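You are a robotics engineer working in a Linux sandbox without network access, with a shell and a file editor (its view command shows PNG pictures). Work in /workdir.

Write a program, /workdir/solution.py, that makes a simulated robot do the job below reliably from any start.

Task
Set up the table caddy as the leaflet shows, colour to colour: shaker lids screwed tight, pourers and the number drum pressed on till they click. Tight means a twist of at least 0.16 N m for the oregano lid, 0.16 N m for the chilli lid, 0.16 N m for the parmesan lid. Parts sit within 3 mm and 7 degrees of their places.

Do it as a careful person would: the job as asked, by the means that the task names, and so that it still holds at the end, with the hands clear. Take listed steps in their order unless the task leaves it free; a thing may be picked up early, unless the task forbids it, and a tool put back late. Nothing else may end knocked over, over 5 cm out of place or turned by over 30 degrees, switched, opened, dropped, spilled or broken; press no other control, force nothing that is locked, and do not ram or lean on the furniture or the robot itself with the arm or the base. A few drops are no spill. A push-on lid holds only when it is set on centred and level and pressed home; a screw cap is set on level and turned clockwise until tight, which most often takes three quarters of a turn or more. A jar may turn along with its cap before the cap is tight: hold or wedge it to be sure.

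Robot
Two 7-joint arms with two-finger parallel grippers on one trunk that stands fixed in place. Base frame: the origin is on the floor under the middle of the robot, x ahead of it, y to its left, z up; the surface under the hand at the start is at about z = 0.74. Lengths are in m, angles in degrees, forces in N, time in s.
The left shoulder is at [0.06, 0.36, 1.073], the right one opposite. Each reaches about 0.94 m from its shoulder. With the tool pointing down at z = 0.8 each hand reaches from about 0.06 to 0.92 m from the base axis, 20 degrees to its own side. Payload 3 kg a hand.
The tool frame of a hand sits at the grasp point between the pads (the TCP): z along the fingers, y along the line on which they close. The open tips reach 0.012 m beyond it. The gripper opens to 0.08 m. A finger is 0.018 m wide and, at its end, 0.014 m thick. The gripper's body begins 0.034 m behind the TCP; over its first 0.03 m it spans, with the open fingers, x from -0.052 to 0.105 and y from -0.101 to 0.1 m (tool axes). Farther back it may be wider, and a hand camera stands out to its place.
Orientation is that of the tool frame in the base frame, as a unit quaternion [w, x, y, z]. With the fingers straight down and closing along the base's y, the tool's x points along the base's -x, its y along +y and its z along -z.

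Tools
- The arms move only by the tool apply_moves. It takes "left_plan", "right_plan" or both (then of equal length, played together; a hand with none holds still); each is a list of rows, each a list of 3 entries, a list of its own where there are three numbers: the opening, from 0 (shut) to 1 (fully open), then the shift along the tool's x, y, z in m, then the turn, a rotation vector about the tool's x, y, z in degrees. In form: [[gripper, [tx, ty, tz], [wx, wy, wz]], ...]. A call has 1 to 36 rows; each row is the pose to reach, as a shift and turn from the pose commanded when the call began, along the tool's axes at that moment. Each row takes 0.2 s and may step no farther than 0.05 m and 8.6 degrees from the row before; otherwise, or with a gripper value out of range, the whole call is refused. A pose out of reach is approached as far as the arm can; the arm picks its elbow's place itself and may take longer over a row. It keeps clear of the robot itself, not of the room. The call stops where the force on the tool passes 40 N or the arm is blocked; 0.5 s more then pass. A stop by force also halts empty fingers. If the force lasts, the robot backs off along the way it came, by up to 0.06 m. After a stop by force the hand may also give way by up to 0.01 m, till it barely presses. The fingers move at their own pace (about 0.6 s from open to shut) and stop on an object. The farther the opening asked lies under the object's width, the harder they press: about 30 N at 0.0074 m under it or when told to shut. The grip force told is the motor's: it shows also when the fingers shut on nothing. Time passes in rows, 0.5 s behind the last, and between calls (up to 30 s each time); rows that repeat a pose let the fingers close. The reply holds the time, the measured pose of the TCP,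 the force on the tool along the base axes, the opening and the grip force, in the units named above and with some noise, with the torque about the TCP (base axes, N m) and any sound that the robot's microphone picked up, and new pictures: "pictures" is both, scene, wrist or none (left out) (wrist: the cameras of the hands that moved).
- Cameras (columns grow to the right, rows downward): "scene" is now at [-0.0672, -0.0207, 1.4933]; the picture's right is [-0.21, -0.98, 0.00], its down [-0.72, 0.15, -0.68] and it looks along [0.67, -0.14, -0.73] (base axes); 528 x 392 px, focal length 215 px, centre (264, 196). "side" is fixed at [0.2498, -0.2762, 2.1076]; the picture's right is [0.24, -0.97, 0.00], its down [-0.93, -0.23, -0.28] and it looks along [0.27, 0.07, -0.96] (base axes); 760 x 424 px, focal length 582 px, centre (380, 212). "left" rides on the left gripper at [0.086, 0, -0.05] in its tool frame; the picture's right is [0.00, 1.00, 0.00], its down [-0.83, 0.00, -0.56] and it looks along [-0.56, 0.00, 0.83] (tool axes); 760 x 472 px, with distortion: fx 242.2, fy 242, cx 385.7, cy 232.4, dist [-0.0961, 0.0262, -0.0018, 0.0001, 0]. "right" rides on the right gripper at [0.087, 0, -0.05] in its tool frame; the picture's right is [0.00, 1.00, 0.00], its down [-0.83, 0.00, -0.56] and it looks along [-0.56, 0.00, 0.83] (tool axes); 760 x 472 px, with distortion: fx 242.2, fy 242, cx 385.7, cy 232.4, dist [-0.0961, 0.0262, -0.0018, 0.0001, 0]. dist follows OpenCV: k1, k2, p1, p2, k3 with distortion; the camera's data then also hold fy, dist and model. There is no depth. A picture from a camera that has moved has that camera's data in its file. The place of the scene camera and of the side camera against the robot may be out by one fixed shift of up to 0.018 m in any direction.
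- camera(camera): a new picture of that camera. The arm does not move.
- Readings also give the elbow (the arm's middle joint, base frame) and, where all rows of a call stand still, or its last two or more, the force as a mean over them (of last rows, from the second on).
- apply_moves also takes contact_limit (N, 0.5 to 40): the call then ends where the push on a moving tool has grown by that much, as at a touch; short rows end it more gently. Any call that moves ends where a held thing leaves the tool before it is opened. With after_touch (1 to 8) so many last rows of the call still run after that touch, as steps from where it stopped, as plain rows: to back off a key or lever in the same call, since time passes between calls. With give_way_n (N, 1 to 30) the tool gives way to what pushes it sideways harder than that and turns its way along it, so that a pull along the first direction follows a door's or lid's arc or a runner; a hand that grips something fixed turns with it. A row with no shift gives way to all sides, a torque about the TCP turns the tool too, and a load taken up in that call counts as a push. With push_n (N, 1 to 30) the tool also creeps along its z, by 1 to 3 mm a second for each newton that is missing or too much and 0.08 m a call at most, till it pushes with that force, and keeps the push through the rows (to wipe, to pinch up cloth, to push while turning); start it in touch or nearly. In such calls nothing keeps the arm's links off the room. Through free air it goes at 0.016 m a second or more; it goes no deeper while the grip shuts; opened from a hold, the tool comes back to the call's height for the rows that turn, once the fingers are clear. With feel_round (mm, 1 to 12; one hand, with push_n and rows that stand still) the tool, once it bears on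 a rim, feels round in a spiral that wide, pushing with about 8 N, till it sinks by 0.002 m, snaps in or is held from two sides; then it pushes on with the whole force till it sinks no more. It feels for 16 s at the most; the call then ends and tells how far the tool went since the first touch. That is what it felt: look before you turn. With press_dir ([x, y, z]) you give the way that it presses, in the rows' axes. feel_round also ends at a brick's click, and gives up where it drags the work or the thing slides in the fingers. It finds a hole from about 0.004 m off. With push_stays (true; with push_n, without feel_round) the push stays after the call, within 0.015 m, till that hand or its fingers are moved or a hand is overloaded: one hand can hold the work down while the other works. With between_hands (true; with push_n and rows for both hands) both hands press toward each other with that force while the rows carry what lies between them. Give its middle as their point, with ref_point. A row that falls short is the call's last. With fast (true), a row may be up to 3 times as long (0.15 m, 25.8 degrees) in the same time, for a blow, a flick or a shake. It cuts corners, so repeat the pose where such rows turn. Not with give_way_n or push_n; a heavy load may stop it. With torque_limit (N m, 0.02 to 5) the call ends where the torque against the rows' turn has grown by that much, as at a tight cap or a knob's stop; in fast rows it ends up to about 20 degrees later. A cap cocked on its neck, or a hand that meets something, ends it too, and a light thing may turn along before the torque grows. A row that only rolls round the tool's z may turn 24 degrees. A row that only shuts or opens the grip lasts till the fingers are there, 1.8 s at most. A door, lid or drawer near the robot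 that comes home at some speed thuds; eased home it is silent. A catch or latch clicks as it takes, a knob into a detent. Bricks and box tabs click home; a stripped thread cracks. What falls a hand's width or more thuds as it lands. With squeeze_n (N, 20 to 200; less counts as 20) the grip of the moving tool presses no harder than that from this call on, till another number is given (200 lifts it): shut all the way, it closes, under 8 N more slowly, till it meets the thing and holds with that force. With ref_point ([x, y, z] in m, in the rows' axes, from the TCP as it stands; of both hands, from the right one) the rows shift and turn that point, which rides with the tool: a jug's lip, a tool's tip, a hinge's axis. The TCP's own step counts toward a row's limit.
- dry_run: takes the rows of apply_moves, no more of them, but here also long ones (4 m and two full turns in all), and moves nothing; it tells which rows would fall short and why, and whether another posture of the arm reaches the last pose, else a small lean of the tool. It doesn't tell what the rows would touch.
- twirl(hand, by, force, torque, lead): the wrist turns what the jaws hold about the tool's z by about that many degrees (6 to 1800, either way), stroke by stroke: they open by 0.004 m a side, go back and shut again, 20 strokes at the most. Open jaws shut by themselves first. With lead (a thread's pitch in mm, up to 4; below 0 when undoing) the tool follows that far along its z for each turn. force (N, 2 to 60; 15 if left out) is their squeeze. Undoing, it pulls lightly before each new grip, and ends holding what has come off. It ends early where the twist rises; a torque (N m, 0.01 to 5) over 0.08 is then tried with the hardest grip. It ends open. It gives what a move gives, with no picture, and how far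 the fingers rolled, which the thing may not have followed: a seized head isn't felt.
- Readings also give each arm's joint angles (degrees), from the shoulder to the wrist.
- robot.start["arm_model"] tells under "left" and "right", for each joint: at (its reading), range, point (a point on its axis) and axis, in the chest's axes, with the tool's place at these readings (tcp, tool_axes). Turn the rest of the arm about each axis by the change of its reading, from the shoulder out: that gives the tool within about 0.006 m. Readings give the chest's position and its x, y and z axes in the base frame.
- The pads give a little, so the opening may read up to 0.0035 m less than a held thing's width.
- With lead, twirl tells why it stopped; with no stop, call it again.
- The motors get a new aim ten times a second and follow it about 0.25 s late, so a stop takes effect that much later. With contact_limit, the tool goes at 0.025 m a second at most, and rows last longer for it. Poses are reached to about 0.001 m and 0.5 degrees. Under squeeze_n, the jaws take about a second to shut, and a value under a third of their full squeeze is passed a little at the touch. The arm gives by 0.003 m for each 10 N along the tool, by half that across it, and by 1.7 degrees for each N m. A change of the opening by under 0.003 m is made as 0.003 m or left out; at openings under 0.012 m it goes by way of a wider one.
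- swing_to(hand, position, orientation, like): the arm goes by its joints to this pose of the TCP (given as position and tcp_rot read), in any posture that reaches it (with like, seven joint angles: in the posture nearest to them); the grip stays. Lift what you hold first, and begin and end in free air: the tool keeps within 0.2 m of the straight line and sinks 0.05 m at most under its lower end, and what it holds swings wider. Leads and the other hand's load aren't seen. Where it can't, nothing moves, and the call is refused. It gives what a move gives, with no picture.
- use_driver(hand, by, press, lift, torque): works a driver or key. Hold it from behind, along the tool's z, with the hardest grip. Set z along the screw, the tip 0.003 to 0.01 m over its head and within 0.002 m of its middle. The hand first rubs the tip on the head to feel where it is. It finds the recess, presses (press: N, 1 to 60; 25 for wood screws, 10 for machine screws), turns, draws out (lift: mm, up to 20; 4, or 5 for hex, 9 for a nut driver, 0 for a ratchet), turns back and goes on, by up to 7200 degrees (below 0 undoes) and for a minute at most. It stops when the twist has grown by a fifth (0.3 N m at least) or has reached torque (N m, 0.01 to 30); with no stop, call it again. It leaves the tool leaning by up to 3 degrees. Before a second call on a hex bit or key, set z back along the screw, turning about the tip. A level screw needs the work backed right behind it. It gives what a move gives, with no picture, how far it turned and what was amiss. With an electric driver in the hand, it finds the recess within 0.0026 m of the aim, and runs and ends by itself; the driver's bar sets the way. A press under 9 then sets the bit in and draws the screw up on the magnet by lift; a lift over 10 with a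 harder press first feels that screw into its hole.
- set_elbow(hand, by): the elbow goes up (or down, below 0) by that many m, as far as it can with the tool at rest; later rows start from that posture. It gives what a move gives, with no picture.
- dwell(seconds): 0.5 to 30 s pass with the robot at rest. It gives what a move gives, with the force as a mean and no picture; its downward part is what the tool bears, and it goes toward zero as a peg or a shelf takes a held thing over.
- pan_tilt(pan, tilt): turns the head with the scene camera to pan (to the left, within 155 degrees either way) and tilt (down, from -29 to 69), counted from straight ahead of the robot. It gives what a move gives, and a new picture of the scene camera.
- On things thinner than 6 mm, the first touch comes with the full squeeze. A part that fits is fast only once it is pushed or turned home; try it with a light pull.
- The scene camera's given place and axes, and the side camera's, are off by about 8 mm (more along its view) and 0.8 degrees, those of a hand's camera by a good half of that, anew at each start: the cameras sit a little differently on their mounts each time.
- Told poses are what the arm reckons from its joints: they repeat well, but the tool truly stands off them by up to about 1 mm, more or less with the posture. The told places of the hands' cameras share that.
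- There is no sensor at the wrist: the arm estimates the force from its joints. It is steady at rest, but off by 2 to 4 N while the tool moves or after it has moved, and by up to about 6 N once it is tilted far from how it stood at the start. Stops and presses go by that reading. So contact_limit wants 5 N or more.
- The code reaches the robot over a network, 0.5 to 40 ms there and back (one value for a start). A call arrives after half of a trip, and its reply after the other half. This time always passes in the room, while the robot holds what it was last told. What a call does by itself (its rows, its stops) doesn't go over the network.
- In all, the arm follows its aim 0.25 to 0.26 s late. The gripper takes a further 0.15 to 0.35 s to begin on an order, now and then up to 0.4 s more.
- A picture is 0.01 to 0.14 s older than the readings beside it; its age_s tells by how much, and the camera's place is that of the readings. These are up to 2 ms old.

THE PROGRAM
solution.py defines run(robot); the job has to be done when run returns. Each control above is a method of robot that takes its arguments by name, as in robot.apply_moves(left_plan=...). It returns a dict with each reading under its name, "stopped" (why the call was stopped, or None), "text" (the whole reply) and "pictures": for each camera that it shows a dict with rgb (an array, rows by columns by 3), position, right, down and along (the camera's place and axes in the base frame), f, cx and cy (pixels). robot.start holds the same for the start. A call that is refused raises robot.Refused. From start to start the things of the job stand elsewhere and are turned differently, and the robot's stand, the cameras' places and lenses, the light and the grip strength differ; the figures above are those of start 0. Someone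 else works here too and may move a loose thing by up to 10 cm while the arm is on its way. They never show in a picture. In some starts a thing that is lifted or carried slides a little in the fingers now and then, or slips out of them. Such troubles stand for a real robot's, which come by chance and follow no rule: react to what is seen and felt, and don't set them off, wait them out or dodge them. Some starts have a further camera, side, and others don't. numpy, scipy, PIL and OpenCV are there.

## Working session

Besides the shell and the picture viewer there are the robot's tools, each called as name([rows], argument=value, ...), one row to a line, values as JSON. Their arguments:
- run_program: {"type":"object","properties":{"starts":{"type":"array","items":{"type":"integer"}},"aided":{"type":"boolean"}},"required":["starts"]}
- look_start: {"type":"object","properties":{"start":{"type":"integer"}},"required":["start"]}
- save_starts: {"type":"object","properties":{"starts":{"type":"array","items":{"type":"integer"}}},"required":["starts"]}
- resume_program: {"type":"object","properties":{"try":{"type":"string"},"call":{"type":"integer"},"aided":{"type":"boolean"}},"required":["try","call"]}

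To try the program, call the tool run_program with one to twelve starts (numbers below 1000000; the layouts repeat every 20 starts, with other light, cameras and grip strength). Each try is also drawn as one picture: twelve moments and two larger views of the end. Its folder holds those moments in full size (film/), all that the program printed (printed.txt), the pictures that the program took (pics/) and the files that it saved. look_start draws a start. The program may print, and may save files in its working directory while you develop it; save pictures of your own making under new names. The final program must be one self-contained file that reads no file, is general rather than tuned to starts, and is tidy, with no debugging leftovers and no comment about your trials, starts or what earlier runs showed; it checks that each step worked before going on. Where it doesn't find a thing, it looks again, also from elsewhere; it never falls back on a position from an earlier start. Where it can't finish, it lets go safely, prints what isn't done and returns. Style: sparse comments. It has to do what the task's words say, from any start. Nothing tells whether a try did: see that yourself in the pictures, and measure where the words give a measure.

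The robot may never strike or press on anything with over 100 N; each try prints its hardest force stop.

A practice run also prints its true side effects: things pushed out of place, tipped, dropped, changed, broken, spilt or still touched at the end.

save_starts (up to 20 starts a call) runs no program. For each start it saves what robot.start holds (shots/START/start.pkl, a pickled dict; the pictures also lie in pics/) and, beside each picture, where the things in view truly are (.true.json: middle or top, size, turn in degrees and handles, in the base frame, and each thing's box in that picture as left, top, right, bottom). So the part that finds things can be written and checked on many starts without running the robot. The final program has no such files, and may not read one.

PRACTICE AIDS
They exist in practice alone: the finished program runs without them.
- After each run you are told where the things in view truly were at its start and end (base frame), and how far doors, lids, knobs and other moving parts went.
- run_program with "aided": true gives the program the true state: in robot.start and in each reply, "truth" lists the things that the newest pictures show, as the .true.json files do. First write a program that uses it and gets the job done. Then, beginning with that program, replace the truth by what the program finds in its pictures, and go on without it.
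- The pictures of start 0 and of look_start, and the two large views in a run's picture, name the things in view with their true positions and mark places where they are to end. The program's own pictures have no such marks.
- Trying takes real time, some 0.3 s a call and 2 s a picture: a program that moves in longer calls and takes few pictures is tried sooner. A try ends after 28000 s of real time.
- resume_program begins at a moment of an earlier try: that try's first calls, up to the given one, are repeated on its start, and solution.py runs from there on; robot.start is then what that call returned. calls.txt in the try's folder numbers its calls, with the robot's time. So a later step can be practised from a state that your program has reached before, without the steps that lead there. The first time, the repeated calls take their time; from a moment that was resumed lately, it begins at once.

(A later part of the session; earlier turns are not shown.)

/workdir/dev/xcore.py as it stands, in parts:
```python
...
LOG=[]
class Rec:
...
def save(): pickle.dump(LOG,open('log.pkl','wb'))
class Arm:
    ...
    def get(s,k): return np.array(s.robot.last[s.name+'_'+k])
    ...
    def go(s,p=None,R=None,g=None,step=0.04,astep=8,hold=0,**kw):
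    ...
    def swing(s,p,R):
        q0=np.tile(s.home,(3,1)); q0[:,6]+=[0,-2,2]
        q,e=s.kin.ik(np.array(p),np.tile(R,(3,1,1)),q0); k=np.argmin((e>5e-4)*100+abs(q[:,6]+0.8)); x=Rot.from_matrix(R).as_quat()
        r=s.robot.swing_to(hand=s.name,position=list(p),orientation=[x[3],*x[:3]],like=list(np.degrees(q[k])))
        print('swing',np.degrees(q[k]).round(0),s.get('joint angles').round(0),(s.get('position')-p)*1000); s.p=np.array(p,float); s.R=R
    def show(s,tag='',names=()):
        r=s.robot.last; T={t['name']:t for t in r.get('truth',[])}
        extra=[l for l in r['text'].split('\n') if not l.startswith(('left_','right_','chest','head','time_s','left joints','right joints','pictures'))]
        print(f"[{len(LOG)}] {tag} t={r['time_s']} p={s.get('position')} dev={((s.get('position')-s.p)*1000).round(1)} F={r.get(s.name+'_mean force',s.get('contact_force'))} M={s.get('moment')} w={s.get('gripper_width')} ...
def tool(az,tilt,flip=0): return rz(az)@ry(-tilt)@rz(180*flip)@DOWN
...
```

```bash
cd /workdir; sed -n '112,116p' runs/007_start17/calls.txt; cat > dev/x3.py <<'E'
def run(robot):
    robot=Rec(robot)
    try: main(robot)
    finally: save()
def brief(R,tag,n=8):
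    r=R.robot.last
    extra=[l for l in r['text'].split('\n') if not l.startswith(('left_','right_','chest','head','time_s','left joints','right joints','pictures'))]
    M=[];Ml=[];F=[]
    for i in range(n):
        r=R.robot.dwell(seconds=0.5); M.append(R.get('moment')); Ml.append(r['left_moment']); F.append(r.get('right_mean force',R.get('contact_force')))
    T={t['name']:t for t in r['truth']}; a,b,c=T['oregano shaker'],T['oregano lid'],T['table caddy']
    print(len(LOG),tag,'F',np.mean(F,0).round(1),'M',np.mean(M,0).round(3),np.std(M,0)[2].round(3),np.mean(Ml,0)[2].round(3),'sh',a['yaw'],a['tilt'],'lid',b['yaw'],b['centre'][2],'rel',(b['yaw']-a['yaw']-126)%-360,c['centre'][:2],extra)
def main(robot):
    R=Arm(robot,'right'); L=Arm(robot,'left'); R.g=0
    R.p=np.array([0.5165,0.092,0.8211-0.0003]); R.R=tool(-30,30); z=R.get('position')[2]+0.0003
    R.p=np.array([0.5165,0.092,R.get('position')[2]-0.0082])
    R.go([0.5165,0.092,z],step=0.003); R.go(g=0.66,hold=1); R.go(R=tool(30,30)); R.go(R=tool(0,30),astep=5,hold=2); brief(R,'free',12)
    for press in (8,15,22,30):
        R.go(R=tool(30,30)); R.go(g=0,hold=2)
        R.go([0.5165,0.092,z-press*0.0005],step=0.002,hold=1)
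        R.go(R=tool(0,30),astep=5,hold=2); brief(R,'P%d'%press,12)
        R.go([0.5165,0.092,z],step=0.003); R.go(g=0.66,hold=1)
    R.go(R=tool(60,30)); R.go(g=0,hold=2)
    R.go([0.5165,0.092,z+0.15],step=0.01); R.go([0.5165,0.03,z+0.15],tool(75,30)); brief(R,'lifted',2)
    T={t['name']:t for t in robot.last['truth']}; s=np.array(T['oregano shaker']['centre'])
    Rt=tool(-70,90); L.swing(s+Rt@[0,0,-0.14],Rt); L.go(pictures='wrist'); L.go(s+Rt@[0,0,-0.05],pictures='wrist',hold=1); L.go(s-[0,0,0.01],step=0.01,hold=1); L.go(g=0,hold=3); L.show('held')
    az=75
    for k in range(16):
        az-=3 if k<10 else 6
        R.go(R=tool(az,30),astep=1.5,hold=1); brief(R,'az%d'%az,5)
E
cat dev/cam.py dev/kin.py dev/xcore.py dev/x3.py > solution.py
```

```text
112 206.5 s apply_moves
113 208.5 s apply_moves
114 210.2 s apply_moves
115 211.3 s apply_moves
116 212.4 s apply_moves
```

resume_program(try="runs/007_start17", call=114, aided=true)

```text
start 17: the program ran to its end; ended at 445 s after 195 calls; force stops 0; side effects: caddy oregano is still touched; caddy oregano top is still touched; picture: runs/008_start17/film.png
truly, at the start (base frame, m): table caddy middle [0.567, -0.004, 0.753], turned -89.0 degrees; oil cruet middle [0.374, 0.181, 0.805], turned 171.0 degrees; vinegar cruet middle [0.506, -0.287, 0.805], turned 72.0 degrees; oregano shaker middle [0.658, 0.226, 0.778], turned -39.0 degrees; chilli shaker middle [0.489, 0.279, 0.778], turned -77.0 degrees; parmesan shaker middle [0.354, 0.25, 0.778], turned -93.0 degrees; toothpick dispenser middle [0.458, -0.183, 0.776], turned 10.0 degrees; napkin bundle middle [0.717, -0.156, 0.782], turned 81.0 degrees; number post middle [0.395, 0.049, 0.75], turned 88.0 degrees; oil pourer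 middle [0.707, 0.1, 0.755], turned -36.0 degrees; vinegar pourer middle [0.482, -0.384, 0.755], turned 133.0 degrees; oregano lid middle [0.658, -0.296, 0.748], turned 89.0 degrees; chilli lid middle [0.361, -0.244, 0.748], turned -44.0 degrees; parmesan lid middle [0.376, -0.098, 0.748], turned 17.0 degrees; number drum middle [0.622, 0.342, 0.76], turned 177.0 degrees
truly, at the end (base frame, m): table caddy middle [0.566, -0.006, 0.753], turned -89.0 degrees; oil cruet middle [0.374, 0.181, 0.805], turned 171.0 degrees; vinegar cruet middle [0.506, -0.287, 0.805], turned 72.0 degrees; oregano shaker middle [0.518, 0.028, 0.932], turned -145.0 degrees; chilli shaker middle [0.489, 0.279, 0.778], turned -77.0 degrees; parmesan shaker middle [0.354, 0.25, 0.778], turned -93.0 degrees; toothpick dispenser middle [0.458, -0.183, 0.776], turned 10.0 degrees; napkin bundle middle [0.717, -0.156, 0.782], turned 81.0 degrees; number post middle [0.395, 0.049, 0.75], turned 88.0 degrees; oil pourer middle [0.707, 0.1, 0.755], turned -36.0 degrees; vinegar pourer middle [0.482, -0.384, 0.755], turned 133.0 degrees; oregano lid middle [0.521, 0.016, 0.965], turned 164.0 degrees; chilli lid middle [0.361, -0.244, 0.748], turned -44.0 degrees; parmesan lid middle [0.376, -0.098, 0.748], turned 17.0 degrees; number drum middle [0.622, 0.342, 0.76], turned 177.0 degrees; leaflet middle [0.902, -0.108, 0.873], turned -84.0 degrees
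0.019 -0.047 sh -151.0 1 lid 155.0 0.821 rel -180.0 [0.566, -0.005] []
94 lifted F [ 1.8  0.7 -1.4] M [ 0.12  -0.005  0.035] 0.005 0.03 sh -137.0 1 lid 169.0 0.97 rel -180.0 [0.566, -0.006] []
swing [  90.  -96. -105.  160.   32.   -1. -138.] [  90.  -97. -106.  160.   26.   -2. -133.] [ 0.1828 -0.157   0.1   ]
[99] held t=340.8 p=[0.5169 0.0295 0.9255] dev=[-0.1 -0.5 -0.5] F=[-0.32, -0.47, -0.31] M=[-0.26 -0.14 -0.08] w=0.0435 g=23.7 [] []
105 az72 F [3.1 0.4 0.1] M [-0.006  0.088  0.172] 0.065 -0.272 sh -137.0 2 lid 169.0 0.97 rel -180.0 [0.566, -0.006] []
111 az69 F [2.7 0.8 0.9] M [-0.028  0.018  0.124] 0.116 -0.106 sh -137.0 2 lid 169.0 0.97 rel -180.0 [0.566, -0.006] []
117 az66 F [ 3.8  1.2 -0.9] M [0.052 0.026 0.248] 0.087 -0.33 sh -137.0 2 lid 169.0 0.971 rel -180.0 [0.566, -0.006] []
123 az63 F [ 4.4  0.7 -0.1] M [ 0.032 -0.08   0.404] 0.128 -0.356 sh -138.0 2 lid 168.0 0.971 rel -180.0 [0.566, -0.006] []
129 az60 F [ 5.2 -0.7  0. ] M [ 0.06 -0.06  0.51] 0.118 -0.396 sh -138.0 3 lid 168.0 0.971 rel -180.0 [0.566, -0.006] []
135 az57 F [6.3 0.7 0.2] M [0.066 0.062 0.424] 0.103 -0.314 sh -139.0 3 lid 167.0 0.971 rel -180.0 [0.566, -0.006] []
141 az54 F [ 7.7  1.2 -2.2] M [ 0.208 -0.118  0.156] 0.062 -0.036 sh -138.0 3 lid 168.0 0.971 rel -180.0 [0.566, -0.006] []
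147 az51 F [ 8.3  2.3 -1.5] M [ 0.17  -0.14   0.188] 0.047 0.052 sh -139.0 3 lid 167.0 0.971 rel -180.0 [0.566, -0.006] []
153 az48 F [10.7  3.  -1.8] M [ 0.172 -0.05   0.292] 0.041 -0.038 sh -139.0 3 lid 167.0 0.971 rel -180.0 [0.566, -0.006] []
159 az45 F [11.   3.1 -1.8] M [0.152 0.014 0.336] 0.026 -0.11 sh -139.0 4 lid 167.0 0.971 rel -180.0 [0.566, -0.006] []
165 az39 F [13.8  3.7 -2.1] M [ 0.22  -0.124  0.316] 0.021 -0.204 sh -139.0 4 lid 167.0 0.971 rel -180.0 [0.566, -0.006] []
171 az33 F [ 0.7 -0.   1.8] M [ 0.238  0.004 -0.046] 0.005 0.182 sh -145.0 20 lid 164.0 0.965 rel -177.0 [0.566, -0.006] ['stopped in row 5 (right hand): the held thing left the tool; the commanded pose is now the measured one']
177 az27 F [ 2.3 -0.5  0.2] M [ 0.334  0.112 -0.018] 0.012 0.194 sh -145.0 20 lid 164.0 0.965 rel -177.0 [0.566, -0.006] []
183 az21 F [ 2.1 -0.2  0.2] M [ 0.218  0.12  -0.078] 0.004 0.178 sh -145.0 20 lid 164.0 0.965 rel -177.0 [0.566, -0.006] []
189 az15 F [1.8 0.4 1.6] M [ 0.214  0.088 -0.208] 0.012 0.29 sh -145.0 20 lid 164.0 0.965 rel -177.0 [0.566, -0.006] []
195 az9 F [1.2 0.  0.2] M [ 0.13   0.006 -0.22 ] 0.006 0.088 sh -145.0 20 lid 164.0 0.965 rel -177.0 [0.566, -0.006] []
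```

```bash
cd /workdir; head -9 runs/008_start17/printed.txt
```

```text
16 free F [ 2.8  0.4 -0.8] M [ 0.235  0.27  -0.261] 0.011 -0.048 sh -57.0 0 lid -93.0 0.821 rel -162.0 [0.566, -0.005] []
32 P8 F [ 2.5 -0.2  9.9] M [ 0.157  0.255 -0.11 ] 0.007 -0.042 sh -87.0 0 lid -123.0 0.821 rel -162.0 [0.566, -0.005] []
50 P15 F [ 1.7 -0.9 14.5] M [ 0.485  0.152 -0.104] 0.008 -0.046 sh -109.0 0 lid -149.0 0.821 rel -166.0 [0.566, -0.005] []
68 P22 F [ 0.3  0.8 19.1] M [ 0.422  0.133 -0.156] 0.014 0.012 sh -130.0 0 lid -177.0 0.821 rel -173.0 [0.566, -0.005] []
86 P30 F [-1.  -1.7 25.9] M [ 0.463  0.213 -0.078] 0.019 -0.047 sh -151.0 1 lid 155.0 0.821 rel -180.0 [0.566, -0.005] []
94 lifted F [ 1.8  0.7 -1.4] M [ 0.12  -0.005  0.035] 0.005 0.03 sh -137.0 1 lid 169.0 0.97 rel -180.0 [0.566, -0.006] []
swing [  90.  -96. -105.  160.   32.   -1. -138.] [  90.  -97. -106.  160.   26.   -2. -133.] [ 0.1828 -0.157   0.1   ]
[99] held t=340.8 p=[0.5169 0.0295 0.9255] dev=[-0.1 -0.5 -0.5] F=[-0.32, -0.47, -0.31] M=[-0.26 -0.14 -0.08] w=0.0435 g=23.7 [] []
105 az72 F [3.1 0.4 0.1] M [-0.006  0.088  0.172] 0.065 -0.272 sh -137.0 2 lid 169.0 0.97 rel -180.0 [0.566, -0.006] []
```

```bash
cd /workdir; python3 - <<'E'
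s=open('dev/x3.py').read()
s=s[:s.index('def main')]+'''def main(robot):
    R=Arm(robot,'right'); R.g=0
    R.R=tool(-30,30); z=R.get('position')[2]+0.0003
    R.p=np.array([0.5165,0.092,R.get('position')[2]-0.0082])
    R.go([0.5165,0.092,z],step=0.003); R.go(g=0.8,hold=1); R.go(R=tool(20,0)); R.go(R.p-[0,0,0.004],R=tool(0,0),astep=4,hold=1); brief(R,'free',1); z-=0.004
    R.go(g=0,hold=2); R.go([0.5165,0.092,z-0.0095],step=0.002,hold=1)
    R.go(R=tool(45,0),astep=5,hold=1); brief(R,'undone',1); az=45
    for d in [10,10,6,6,6,6,6,6,6,6,6,10,20,20]:
        az-=d; R.go(R=tool(az,0),astep=3,hold=1); brief(R,'az%d'%az,1)
    for k in (0.003,0.006,0.0075):
        az-=10; R.go([0.5165,0.092,z-0.0095+k],R=tool(az,0),astep=2,hold=1);az-=10; R.go(R=tool(az,0),astep=3,hold=1); brief(R,'less%d'%az,1)
    R.go([0.5165,0.092,z],step=0.003); R.go(g=0.8,hold=1); R.go([0.5165,0.092,z+0.004],R=tool(30,30)); R.go(g=0,hold=2); z+=0.004
    R.go(R=tool(30,30),hold=6,push_n=30,press_dir=list(R.R.T@[0,0,-1])); brief(R,'pushn',1); R.R=tool(30,30)
    R.go(R=tool(-10,30),astep=4,hold=1,push_n=30,press_dir=list(R.R.T@[0,0,-1])); brief(R,'pushn turn',1); R.show()
'''
open('dev/x3.py','w').write(s)
E
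cat dev/cam.py dev/kin.py dev/xcore.py dev/x3.py > solution.py
```

```text
(no output)
```

resume_program(try="runs/007_start17", call=114, aided=true)

```text
start 17: the program ran to its end; ended at 285 s after 54 calls; force stops 0; side effects: caddy oregano is still touched; caddy oregano top is still touched; picture: runs/009_start17/film.png
truly, at the start (base frame, m): table caddy middle [0.567, -0.004, 0.753], turned -89.0 degrees; oil cruet middle [0.374, 0.181, 0.805], turned 171.0 degrees; vinegar cruet middle [0.506, -0.287, 0.805], turned 72.0 degrees; oregano shaker middle [0.658, 0.226, 0.778], turned -39.0 degrees; chilli shaker middle [0.489, 0.279, 0.778], turned -77.0 degrees; parmesan shaker middle [0.354, 0.25, 0.778], turned -93.0 degrees; toothpick dispenser middle [0.458, -0.183, 0.776], turned 10.0 degrees; napkin bundle middle [0.717, -0.156, 0.782], turned 81.0 degrees; number post middle [0.395, 0.049, 0.75], turned 88.0 degrees; oil pourer middle [0.707, 0.1, 0.755], turned -36.0 degrees; vinegar pourer middle [0.482, -0.384, 0.755], turned 133.0 degrees; oregano lid middle [0.658, -0.296, 0.748], turned 89.0 degrees; chilli lid middle [0.361, -0.244, 0.748], turned -44.0 degrees; parmesan lid middle [0.376, -0.098, 0.748], turned 17.0 degrees; number drum middle [0.622, 0.342, 0.76], turned 177.0 degrees
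truly, at the end (base frame, m): table caddy middle [0.566, -0.005, 0.753], turned -90.0 degrees; oil cruet middle [0.374, 0.181, 0.805], turned 171.0 degrees; vinegar cruet middle [0.506, -0.287, 0.805], turned 72.0 degrees; oregano shaker middle [0.518, 0.093, 0.786], turned 174.0 degrees; chilli shaker middle [0.489, 0.279, 0.778], turned -77.0 degrees; parmesan shaker middle [0.354, 0.25, 0.778], turned -93.0 degrees; toothpick dispenser middle [0.458, -0.183, 0.776], turned 10.0 degrees; napkin bundle middle [0.717, -0.156, 0.782], turned 81.0 degrees; number post middle [0.395, 0.049, 0.75], turned 88.0 degrees; oil pourer middle [0.707, 0.1, 0.755], turned -36.0 degrees; vinegar pourer middle [0.482, -0.384, 0.755], turned 133.0 degrees; oregano lid middle [0.518, 0.093, 0.82], turned 126.0 degrees; chilli lid middle [0.361, -0.244, 0.748], turned -44.0 degrees; parmesan lid middle [0.376, -0.098, 0.748], turned 17.0 degrees; number drum middle [0.622, 0.342, 0.76], turned 177.0 degrees; leaflet middle [0.902, -0.108, 0.873], turned -84.0 degrees
5 21.2] M [-0.27 -0.26  0.07] 0.0 0.01 sh -59.0 0 lid -68.0 0.821 rel -135.0 [0.566, -0.005] []
15 az19 F [-1.2 -1.8 19. ] M [-0.19 -0.16  0.02] 0.0 0.01 sh -59.0 0 lid -74.0 0.821 rel -141.0 [0.566, -0.005] []
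17 az13 F [-0.8 -1.4 19.4] M [-0.19 -0.05  0.1 ] 0.0 0.02 sh -59.0 0 lid -80.0 0.821 rel -147.0 [0.566, -0.005] []
19 az7 F [-0.7 -2.3 20.4] M [-0.29 -0.15  0.07] 0.0 0.02 sh -59.0 0 lid -86.0 0.821 rel -153.0 [0.566, -0.005] []
21 az1 F [-1.1 -2.6 20.9] M [-0.27 -0.06 -0.04] 0.0 0.02 sh -59.0 0 lid -92.0 0.821 rel -159.0 [0.566, -0.005] []
23 az-5 F [-2.  -1.8 20.5] M [-0.22  0.   -0.02] 0.0 0.02 sh -60.0 0 lid -98.0 0.821 rel -164.0 [0.566, -0.005] []
25 az-11 F [-2.5 -2.4 20.4] M [-0.4  0.   0. ] 0.0 0.02 sh -61.0 0 lid -104.0 0.821 rel -169.0 [0.566, -0.005] []
27 az-17 F [-0.4 -0.2 20.8] M [-0.47  0.07 -0.03] 0.0 0.03 sh -64.0 0 lid -110.0 0.821 rel -172.0 [0.566, -0.005] []
29 az-23 F [ 0.4 -0.6 20.7] M [-0.43  0.08  0.  ] 0.0 -0.06 sh -70.0 0 lid -116.0 0.821 rel -172.0 [0.566, -0.005] []
31 az-29 F [-0.2 -0.4 21. ] M [-0.5   0.21 -0.11] 0.0 -0.06 sh -76.0 1 lid -122.0 0.821 rel -172.0 [0.566, -0.005] []
33 az-39 F [-0.2 -2.  20.8] M [-0.27  0.27 -0.04] 0.0 -0.05 sh -84.0 0 lid -132.0 0.821 rel -174.0 [0.566, -0.005] []
35 az-59 F [-0.2 -1.4 20.3] M [-0.2   0.41  0.03] 0.0 0.03 sh -104.0 0 lid -152.0 0.821 rel -174.0 [0.566, -0.005] []
37 az-79 F [-1.7 -3.7 20.9] M [ 0.26  0.61 -0.02] 0.0 0.02 sh -124.0 0 lid -172.0 0.821 rel -174.0 [0.566, -0.005] []
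40 less-99 F [-0.2 -1.3 15. ] M [ 0.29  0.27 -0.14] 0.0 0.0 sh -144.0 1 lid 168.0 0.821 rel -174.0 [0.566, -0.005] []
43 less-119 F [1.3 2.1 9.5] M [-0.01  0.05  0.07] 0.0 -0.05 sh -159.0 1 lid 153.0 0.821 rel -174.0 [0.566, -0.005] ['right hand out of reach, approached as far as the arm can: row 3 (row 3: joint 7 at its end (1 is at the shoulder); short by 0.0 m and 3.0 degrees)']
46 less-139 F [0.8 2.5 9. ] M [0.02 0.09 0.05] 0.0 -0.05 sh -159.0 1 lid 153.0 0.821 rel -174.0 [0.566, -0.005] ['right hand out of reach, approached as far as the arm can: row 2 (row 2: joint 7 at its end (1 is at the shoulder); short by 0.0 m and 6.0 degrees)']
52 pushn F [ 0.8  1.3 20.3] M [ 0.25  0.19 -0.1 ] 0.0 -0.1 sh -158.0 0 lid 154.0 0.82 rel -174.0 [0.566, -0.005] []
54 pushn turn F [ 0.3  1.  30. ] M [ 0.23  0.19 -0.23] 0.0 -0.1 sh 174.0 0 lid 126.0 0.82 rel -174.0 [0.566, -0.005] []
[54]  t=284.7 p=[0.5159 0.0942 0.8143] dev=[ 0.   0.  -0.1] F=[0.27, 1.0, 29.95] M=[ 0.23  0.19 -0.23] w=0.0434 g=22.7 [] []
```

```bash
cd /workdir; head -5 runs/009_start17/printed.txt
```

```text
5 free F [ 1.  -0.2  0.8] M [ 0.16 -0.03 -0.05] 0.0 -0.04 sh -57.0 0 lid -93.0 0.821 rel -162.0 [0.566, -0.005] []
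9 undone F [-1.6 -2.  19.1] M [-0.19 -0.27 -0.19] 0.0 0.0 sh -57.0 1 lid -48.0 0.821 rel -117.0 [0.566, -0.005] []
11 az35 F [-1.3  0.1 19.5] M [-0.19 -0.2   0.  ] 0.0 0.0 sh -58.0 0 lid -58.0 0.821 rel -126.0 [0.566, -0.005] []
13 az25 F [-1.4 -1.5 21.2] M [-0.27 -0.26  0.07] 0.0 0.01 sh -59.0 0 lid -68.0 0.821 rel -135.0 [0.566, -0.005] []
15 az19 F [-1.2 -1.8 19. ] M [-0.19 -0.16  0.02] 0.0 0.01 sh -59.0 0 lid -74.0 0.821 rel -141.0 [0.566, -0.005] []
```

```bash
cd /workdir; python3 - <<'E'
s=open('dev/x3.py').read()
s=s[:s.index('def main')]+'''def main(robot):
    R=Arm(robot,'right'); L=Arm(robot,'left'); R.g=0
    R.R=tool(-30,30); z=R.get('position')[2]+0.0003
    R.p=np.array([0.5165,0.092,R.get('position')[2]-0.0082])
    R.go([0.5165,0.092,z],step=0.003); R.go(g=0.8,hold=1); R.go(R=tool(20,0)); R.go([0.516,0.0922,0.8255],R=tool(20,0),astep=4,hold=1); z=0.8255
    R.go(g=0,hold=2); R.go([0.516,0.0922,z-0.008],step=0.002,hold=1); az=20
    for lim in (0.05,0.09,0.13,0.17):
        R.go(R=tool(50,0),astep=8); r=R.go(R=tool(-15,0),astep=2,torque_limit=lim); brief(R,'lim%.2f'%lim,1); R.p=np.array([0.516,0.0922,z-0.008])
        R.go(R=tool(-15,0),astep=8)
    R.go(R=tool(35,0),astep=8); brief(R,'undone',1)
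    R.go([0.516,0.0922,z+0.15],step=0.01); R.go([0.5165,0.03,z+0.15],tool(60,0)); brief(R,'lifted',2)
    T={t['name']:t for t in robot.last['truth']}; s=np.array(T['oregano shaker']['centre'])
    Rt=tool(-70,90); L.swing(s+Rt@[0,0,-0.14],Rt); L.go(s-[0,0,0.01],step=0.02,hold=1); L.go(g=0,hold=3); L.show('held')
    az=60
    for k in range(15):
        az-=6
        R.go(R=tool(az,0),astep=3,hold=1); brief(R,'az%d'%az,3)
'''
s=s.replace("'M',np.mean(M,0).round(3),np.std(M,0)[2].round(3),","'M',np.mean(M,0)[2].round(3),").replace(",c['centre'][:2],extra)",",[e[:70] for e in extra])")
open('dev/x3.py','w').write(s)
E
cat dev/cam.py dev/kin.py dev/xcore.py dev/x3.py > solution.py
```

```text
(no output)
```

resume_program(try="runs/007_start17", call=114, aided=true)

```text
start 17: the program ran to its end; ended at 336 s after 91 calls; force stops 0; side effects: caddy oregano is still touched; caddy oregano top is still touched; picture: runs/010_start17/film.png
truly, at the start (base frame, m): table caddy middle [0.567, -0.004, 0.753], turned -89.0 degrees; oil cruet middle [0.374, 0.181, 0.805], turned 171.0 degrees; vinegar cruet middle [0.506, -0.287, 0.805], turned 72.0 degrees; oregano shaker middle [0.658, 0.226, 0.778], turned -39.0 degrees; chilli shaker middle [0.489, 0.279, 0.778], turned -77.0 degrees; parmesan shaker middle [0.354, 0.25, 0.778], turned -93.0 degrees; toothpick dispenser middle [0.458, -0.183, 0.776], turned 10.0 degrees; napkin bundle middle [0.717, -0.156, 0.782], turned 81.0 degrees; number post middle [0.395, 0.049, 0.75], turned 88.0 degrees; oil pourer middle [0.707, 0.1, 0.755], turned -36.0 degrees; vinegar pourer middle [0.482, -0.384, 0.755], turned 133.0 degrees; oregano lid middle [0.658, -0.296, 0.748], turned 89.0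 degrees; chilli lid middle [0.361, -0.244, 0.748], turned -44.0 degrees; parmesan lid middle [0.376, -0.098, 0.748], turned 17.0 degrees; number drum middle [0.622, 0.342, 0.76], turned 177.0 degrees
truly, at the end (base frame, m): table caddy middle [0.566, -0.005, 0.753], turned -89.0 degrees; oil cruet middle [0.374, 0.181, 0.805], turned 171.0 degrees; vinegar cruet middle [0.506, -0.287, 0.805], turned 72.0 degrees; oregano shaker middle [0.517, 0.031, 0.944], turned -48.0 degrees; chilli shaker middle [0.489, 0.279, 0.778], turned -77.0 degrees; parmesan shaker middle [0.354, 0.25, 0.778], turned -93.0 degrees; toothpick dispenser middle [0.458, -0.183, 0.776], turned 10.0 degrees; napkin bundle middle [0.717, -0.156, 0.782], turned 81.0 degrees; number post middle [0.395, 0.049, 0.75], turned 88.0 degrees; oil pourer middle [0.707, 0.1, 0.755], turned -36.0 degrees; vinegar pourer middle [0.482, -0.384, 0.755], turned 133.0 degrees; oregano lid middle [0.517, 0.031, 0.978], turned -102.0 degrees; chilli lid middle [0.361, -0.244, 0.748], turned -44.0 degrees; parmesan lid middle [0.376, -0.098, 0.748], turned 17.0 degrees; number drum middle [0.622, 0.342, 0.76], turned 177.0 degrees; leaflet middle [0.902, -0.108, 0.873], turned -84.0 degrees
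9 lim0.05 F [0.7 0.8 1.3] M -0.07 -0.03 sh -49.0 0 lid -65.0 0.821 rel -142.0 ['stopped in row 3 (right hand): the torque grew by the amount asked; th']
13 lim0.09 F [0.3 0.  0.4] M 0.1 0.04 sh -55.0 0 lid -67.0 0.821 rel -138.0 ['stopped in row 4 (right hand): the torque grew by the amount asked; th']
17 lim0.13 F [ 0.6 -0.1 -0.6] M 0.09 0.08 sh -84.0 0 lid -99.0 0.821 rel -141.0 ['stopped in row 20 (right hand): the torque grew by the amount asked; t']
21 lim0.17 F [0.8 0.1 0.7] M -0.09 0.05 sh -117.0 0 lid -128.0 0.821 rel -137.0 []
24 undone F [ 0.2 -1.2  0.7] M 0.01 0.0 sh -69.0 0 lid -78.0 0.821 rel -135.0 []
28 lifted F [ 0.1 -0.6  0. ] M -0.09 0.005 sh -45.0 1 lid -53.0 0.979 rel -134.0 []
swing [  89.  -96. -105.  161.   25.   -1. -131.] [  89.  -96. -106.  161.   20.   -1. -128.] [-0.0172  0.043  -0.4   ]
[31] held t=271.6 p=[0.5173 0.0319 0.934 ] dev=[ 0.3 -0.1  0. ] F=[-0.64, -2.25, 0.65] M=[-0.2  -0.08  0.11] w=0.0432 g=24.4 [] []
35 az54 F [ 1.3 -0.6 -0.7] M 0.047 0.09 sh -45.0 0 lid -59.0 0.979 rel -140.0 []
39 az48 F [ 0.6 -0.2 -1.4] M -0.027 0.18 sh -44.0 0 lid -65.0 0.979 rel -147.0 []
43 az42 F [ 0.4 -0.9 -1.9] M -0.043 0.173 sh -45.0 0 lid -71.0 0.979 rel -152.0 []
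47 az36 F [ 1.1 -0.6 -0. ] M -0.01 0.127 sh -45.0 0 lid -77.0 0.978 rel -158.0 []
51 az30 F [-1.6  0.  -1.7] M -0.02 0.05 sh -45.0 0 lid -83.0 0.979 rel -164.0 []
55 az24 F [-0.6  0.3 -1.8] M 0.23 -0.08 sh -45.0 0 lid -89.0 0.979 rel -170.0 []
59 az18 F [-0.4 -0.5 -1.2] M 0.257 -0.047 sh -45.0 0 lid -94.0 0.979 rel -175.0 []
63 az12 F [-0.5  1.9 -2.1] M 0.207 -0.207 sh -45.0 0 lid -99.0 0.979 rel -180.0 []
67 az6 F [0.2 0.9 0.2] M 0.04 0.053 sh -45.0 0 lid -99.0 0.978 rel -180.0 []
71 az0 F [ 1.2 -0.2 -0.5] M 0.75 -0.73 sh -47.0 0 lid -101.0 0.978 rel -180.0 []
75 az-6 F [-0.9 -0.2 -0.8] M 0.277 -0.38 sh -47.0 0 lid -101.0 0.978 rel -180.0 []
79 az-12 F [ 1.   1.2 -0.4] M 0.27 -0.347 sh -47.0 0 lid -101.0 0.978 rel -180.0 []
83 az-18 F [-0.4  0.3  0.6] M -0.003 -0.137 sh -47.0 0 lid -101.0 0.978 rel -180.0 []
87 az-24 F [0.4 1.2 0.1] M 0.187 -0.29 sh -47.0 0 lid -101.0 0.978 rel -180.0 []
91 az-30 F [ 0.5 -0.6  0.4] M 0.457 -0.61 sh -48.0 0 lid -102.0 0.978 rel -180.0 []
```

```bash
cd /workdir; head -8 runs/010_start17/printed.txt
```

```text
9 lim0.05 F [0.7 0.8 1.3] M -0.07 -0.03 sh -49.0 0 lid -65.0 0.821 rel -142.0 ['stopped in row 3 (right hand): the torque grew by the amount asked; th']
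13 lim0.09 F [0.3 0.  0.4] M 0.1 0.04 sh -55.0 0 lid -67.0 0.821 rel -138.0 ['stopped in row 4 (right hand): the torque grew by the amount asked; th']
17 lim0.13 F [ 0.6 -0.1 -0.6] M 0.09 0.08 sh -84.0 0 lid -99.0 0.821 rel -141.0 ['stopped in row 20 (right hand): the torque grew by the amount asked; t']
21 lim0.17 F [0.8 0.1 0.7] M -0.09 0.05 sh -117.0 0 lid -128.0 0.821 rel -137.0 []
24 undone F [ 0.2 -1.2  0.7] M 0.01 0.0 sh -69.0 0 lid -78.0 0.821 rel -135.0 []
28 lifted F [ 0.1 -0.6  0. ] M -0.09 0.005 sh -45.0 1 lid -53.0 0.979 rel -134.0 []
swing [  89.  -96. -105.  161.   25.   -1. -131.] [  89.  -96. -106.  161.   20.   -1. -128.] [-0.0172  0.043  -0.4   ]
[31] held t=271.6 p=[0.5173 0.0319 0.934 ] dev=[ 0.3 -0.1  0. ] F=[-0.64, -2.25, 0.65] M=[-0.2  -0.08  0.11] w=0.0432 g=24.4 [] []
```

```bash
cd /workdir; python3 - <<'E'
s=open('dev/x3.py').read()
s=s[:s.index('def main')]+'''def main(robot):
    R=Arm(robot,'right'); L=Arm(robot,'left'); R.g=0
    R.R=tool(-30,30); z=R.get('position')[2]+0.0003
    R.p=np.array([0.5165,0.092,R.get('position')[2]-0.0082])
    R.go([0.5165,0.092,z],step=0.003); R.go(g=0.8,hold=1); R.go(R.p+[0,0,0.025]); R.go(g=0.36,hold=2)
    c=np.array([0.516,0.0922,0.829+0.0149])
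    def stroke(a0,a1,d,tag,**kw):
        R.go(c+[0,0,0.004],tool(a0,30)); R.go(c-[0,0,d],step=0.003,hold=1); f=R.robot.last.get('right_mean force'); dev=(R.get('position')-c)*1000
        R.go(R=tool(a1,30),astep=8,hold=1,**kw); brief(R,tag+' '+str(f)+str(dev.round(1)),1); print('   ',((R.get('position')-c)*1000).round(1),R.get('gripper_width'),[t['centre'] for t in robot.last['truth'] if t['name']=='table caddy'])
        R.go(c+[0,0,0.004],step=0.006)
    stroke(-30,30,0.007,'undo')
    stroke(30,-30,0.005,'d5')
    stroke(30,-30,0.008,'d8')
    stroke(30,-30,0.011,'d11')
    stroke(30,-30,0.013,'d13')
    stroke(-30,30,0.013,'undo13')
    R.go(c+[0,0,0.002],tool(30,30))
    R.go(hold=6,push_n=30,press_dir=list(R.R.T@[0,0,-1])); brief(R,'pushn',1); R.R=tool(30,30); R.show()
    R.go(R=tool(-30,30),astep=5,hold=1,push_n=30,press_dir=list(R.R.T@[0,0,-1])); brief(R,'pushn turn',1); R.show()
    R.go(R.p+[0,0,0.03],hold=2); R.show()
'''
open('dev/x3.py','w').write(s)
E
cat dev/cam.py dev/kin.py dev/xcore.py dev/x3.py > solution.py
```

```text
(no output)
```

resume_program(try="runs/007_start17", call=114, aided=true)

```text
start 17: the program ran to its end; ended at 270 s after 40 calls; force stops 0; side effects: none; picture: runs/011_start17/film.png
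truly, at the start (base frame, m): table caddy middle [0.567, -0.004, 0.753], turned -89.0 degrees; oil cruet middle [0.374, 0.181, 0.805], turned 171.0 degrees; vinegar cruet middle [0.506, -0.287, 0.805], turned 72.0 degrees; oregano shaker middle [0.658, 0.226, 0.778], turned -39.0 degrees; chilli shaker middle [0.489, 0.279, 0.778], turned -77.0 degrees; parmesan shaker middle [0.354, 0.25, 0.778], turned -93.0 degrees; toothpick dispenser middle [0.458, -0.183, 0.776], turned 10.0 degrees; napkin bundle middle [0.717, -0.156, 0.782], turned 81.0 degrees; number post middle [0.395, 0.049, 0.75], turned 88.0 degrees; oil pourer middle [0.707, 0.1, 0.755], turned -36.0 degrees; vinegar pourer middle [0.482, -0.384, 0.755], turned 133.0 degrees; oregano lid middle [0.658, -0.296, 0.748], turned 89.0 degrees; chilli lid middle [0.361, -0.244, 0.748], turned -44.0 degrees; parmesan lid middle [0.376, -0.098, 0.748], turned 17.0 degrees; number drum middle [0.622, 0.342, 0.76], turned 177.0 degrees
truly, at the end (base frame, m): table caddy middle [0.566, -0.005, 0.753], turned -90.0 degrees; oil cruet middle [0.374, 0.181, 0.805], turned 171.0 degrees; vinegar cruet middle [0.506, -0.287, 0.805], turned 72.0 degrees; oregano shaker middle [0.518, 0.093, 0.786], turned 171.0 degrees; chilli shaker middle [0.489, 0.279, 0.778], turned -77.0 degrees; parmesan shaker middle [0.354, 0.25, 0.778], turned -93.0 degrees; toothpick dispenser middle [0.458, -0.183, 0.776], turned 10.0 degrees; napkin bundle middle [0.717, -0.156, 0.782], turned 81.0 degrees; number post middle [0.395, 0.049, 0.75], turned 88.0 degrees; oil pourer middle [0.707, 0.1, 0.755], turned -36.0 degrees; vinegar pourer middle [0.482, -0.384, 0.755], turned 133.0 degrees; oregano lid middle [0.518, 0.093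, 0.821], turned 118.0 degrees; chilli lid middle [0.361, -0.244, 0.748], turned -44.0 degrees; parmesan lid middle [0.376, -0.098, 0.748], turned 17.0 degrees; number drum middle [0.622, 0.342, 0.76], turned 177.0 degrees; leaflet middle [0.902, -0.108, 0.873], turned -84.0 degrees
8 undo None[-0.3  0.6 -0.1] F [ 3.4 -2.2 12.6] M -0.14 -0.02 sh -52.0 0 lid -34.0 0.821 rel -108.0 []
    [ 1.6 -0.4 -0.4] 0.0291 [[0.566, -0.005, 0.753]]
13 d5 None[0.  0.  0.1] F [ 0.3  1.3 10.1] M -0.09 0.0 sh -60.0 0 lid -93.0 0.821 rel -159.0 []
    [-0.3  1.1  0. ] 0.0291 [[0.566, -0.005, 0.753]]
18 d8 None[-0.5  0.5 -0.5] F [ 5.1 -0.2 16.6] M -0.14 -0.03 sh -89.0 0 lid -134.0 0.821 rel -171.0 []
    [1.3 0.5 0. ] 0.029 [[0.566, -0.005, 0.753]]
23 d11 None[-0.2  0.7 -0.7] F [ 3.  -2.6 24.6] M -0.34 -0.04 sh -136.0 0 lid 176.0 0.82 rel -174.0 []
    [1.2 0.9 0. ] 0.0294 [[0.566, -0.005, 0.753]]
28 d13 None[ 0.5  0.4 -0.6] F [ 0.9 -1.2 25.8] M -0.17 -0.03 sh 172.0 0 lid 118.0 0.82 rel -180.0 []
    [ 0.8  1.7 -0.1] 0.0291 [[0.566, -0.005, 0.753]]
33 undo13 None[ 0.3  0.5 -0.3] F [ 3.  -3.4 21.9] M -0.04 0.12 sh 178.0 0 lid 177.0 0.821 rel -127.0 []
    [ 1.9 -0.5 -0.2] 0.029 [[0.566, -0.005, 0.753]]
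37 pushn F [-1.7 -4.9 28.9] M -0.12 0.12 sh 179.0 0 lid 178.0 0.821 rel -127.0 []
[37]  t=264.5 p=[0.516  0.0926 0.8434] dev=[0. 0. 0.] F=[-1.68, -4.9, 28.92] M=[ 0.02  0.08 -0.12] w=0.029 g=0.3 [] []
39 pushn turn F [ 0.1  0.7 29.8] M -0.3 0.07 sh 171.0 0 lid 118.0 0.82 rel -179.0 []
[39]  t=268.6 p=[0.5162 0.0944 0.8436] dev=[0. 0. 0.] F=[0.13, 0.7, 29.79] M=[ 0.21  0.34 -0.3 ] w=0.029 g=0.1 [] []
[40]  t=269.8 p=[0.5156 0.0917 0.8595] dev=[ -0.6  -2.7 -14.1] F=[1.13, -0.91, 0.22] M=[ 0.36  0.03 -0.24] w=0.029 g=0.0 [] []
```

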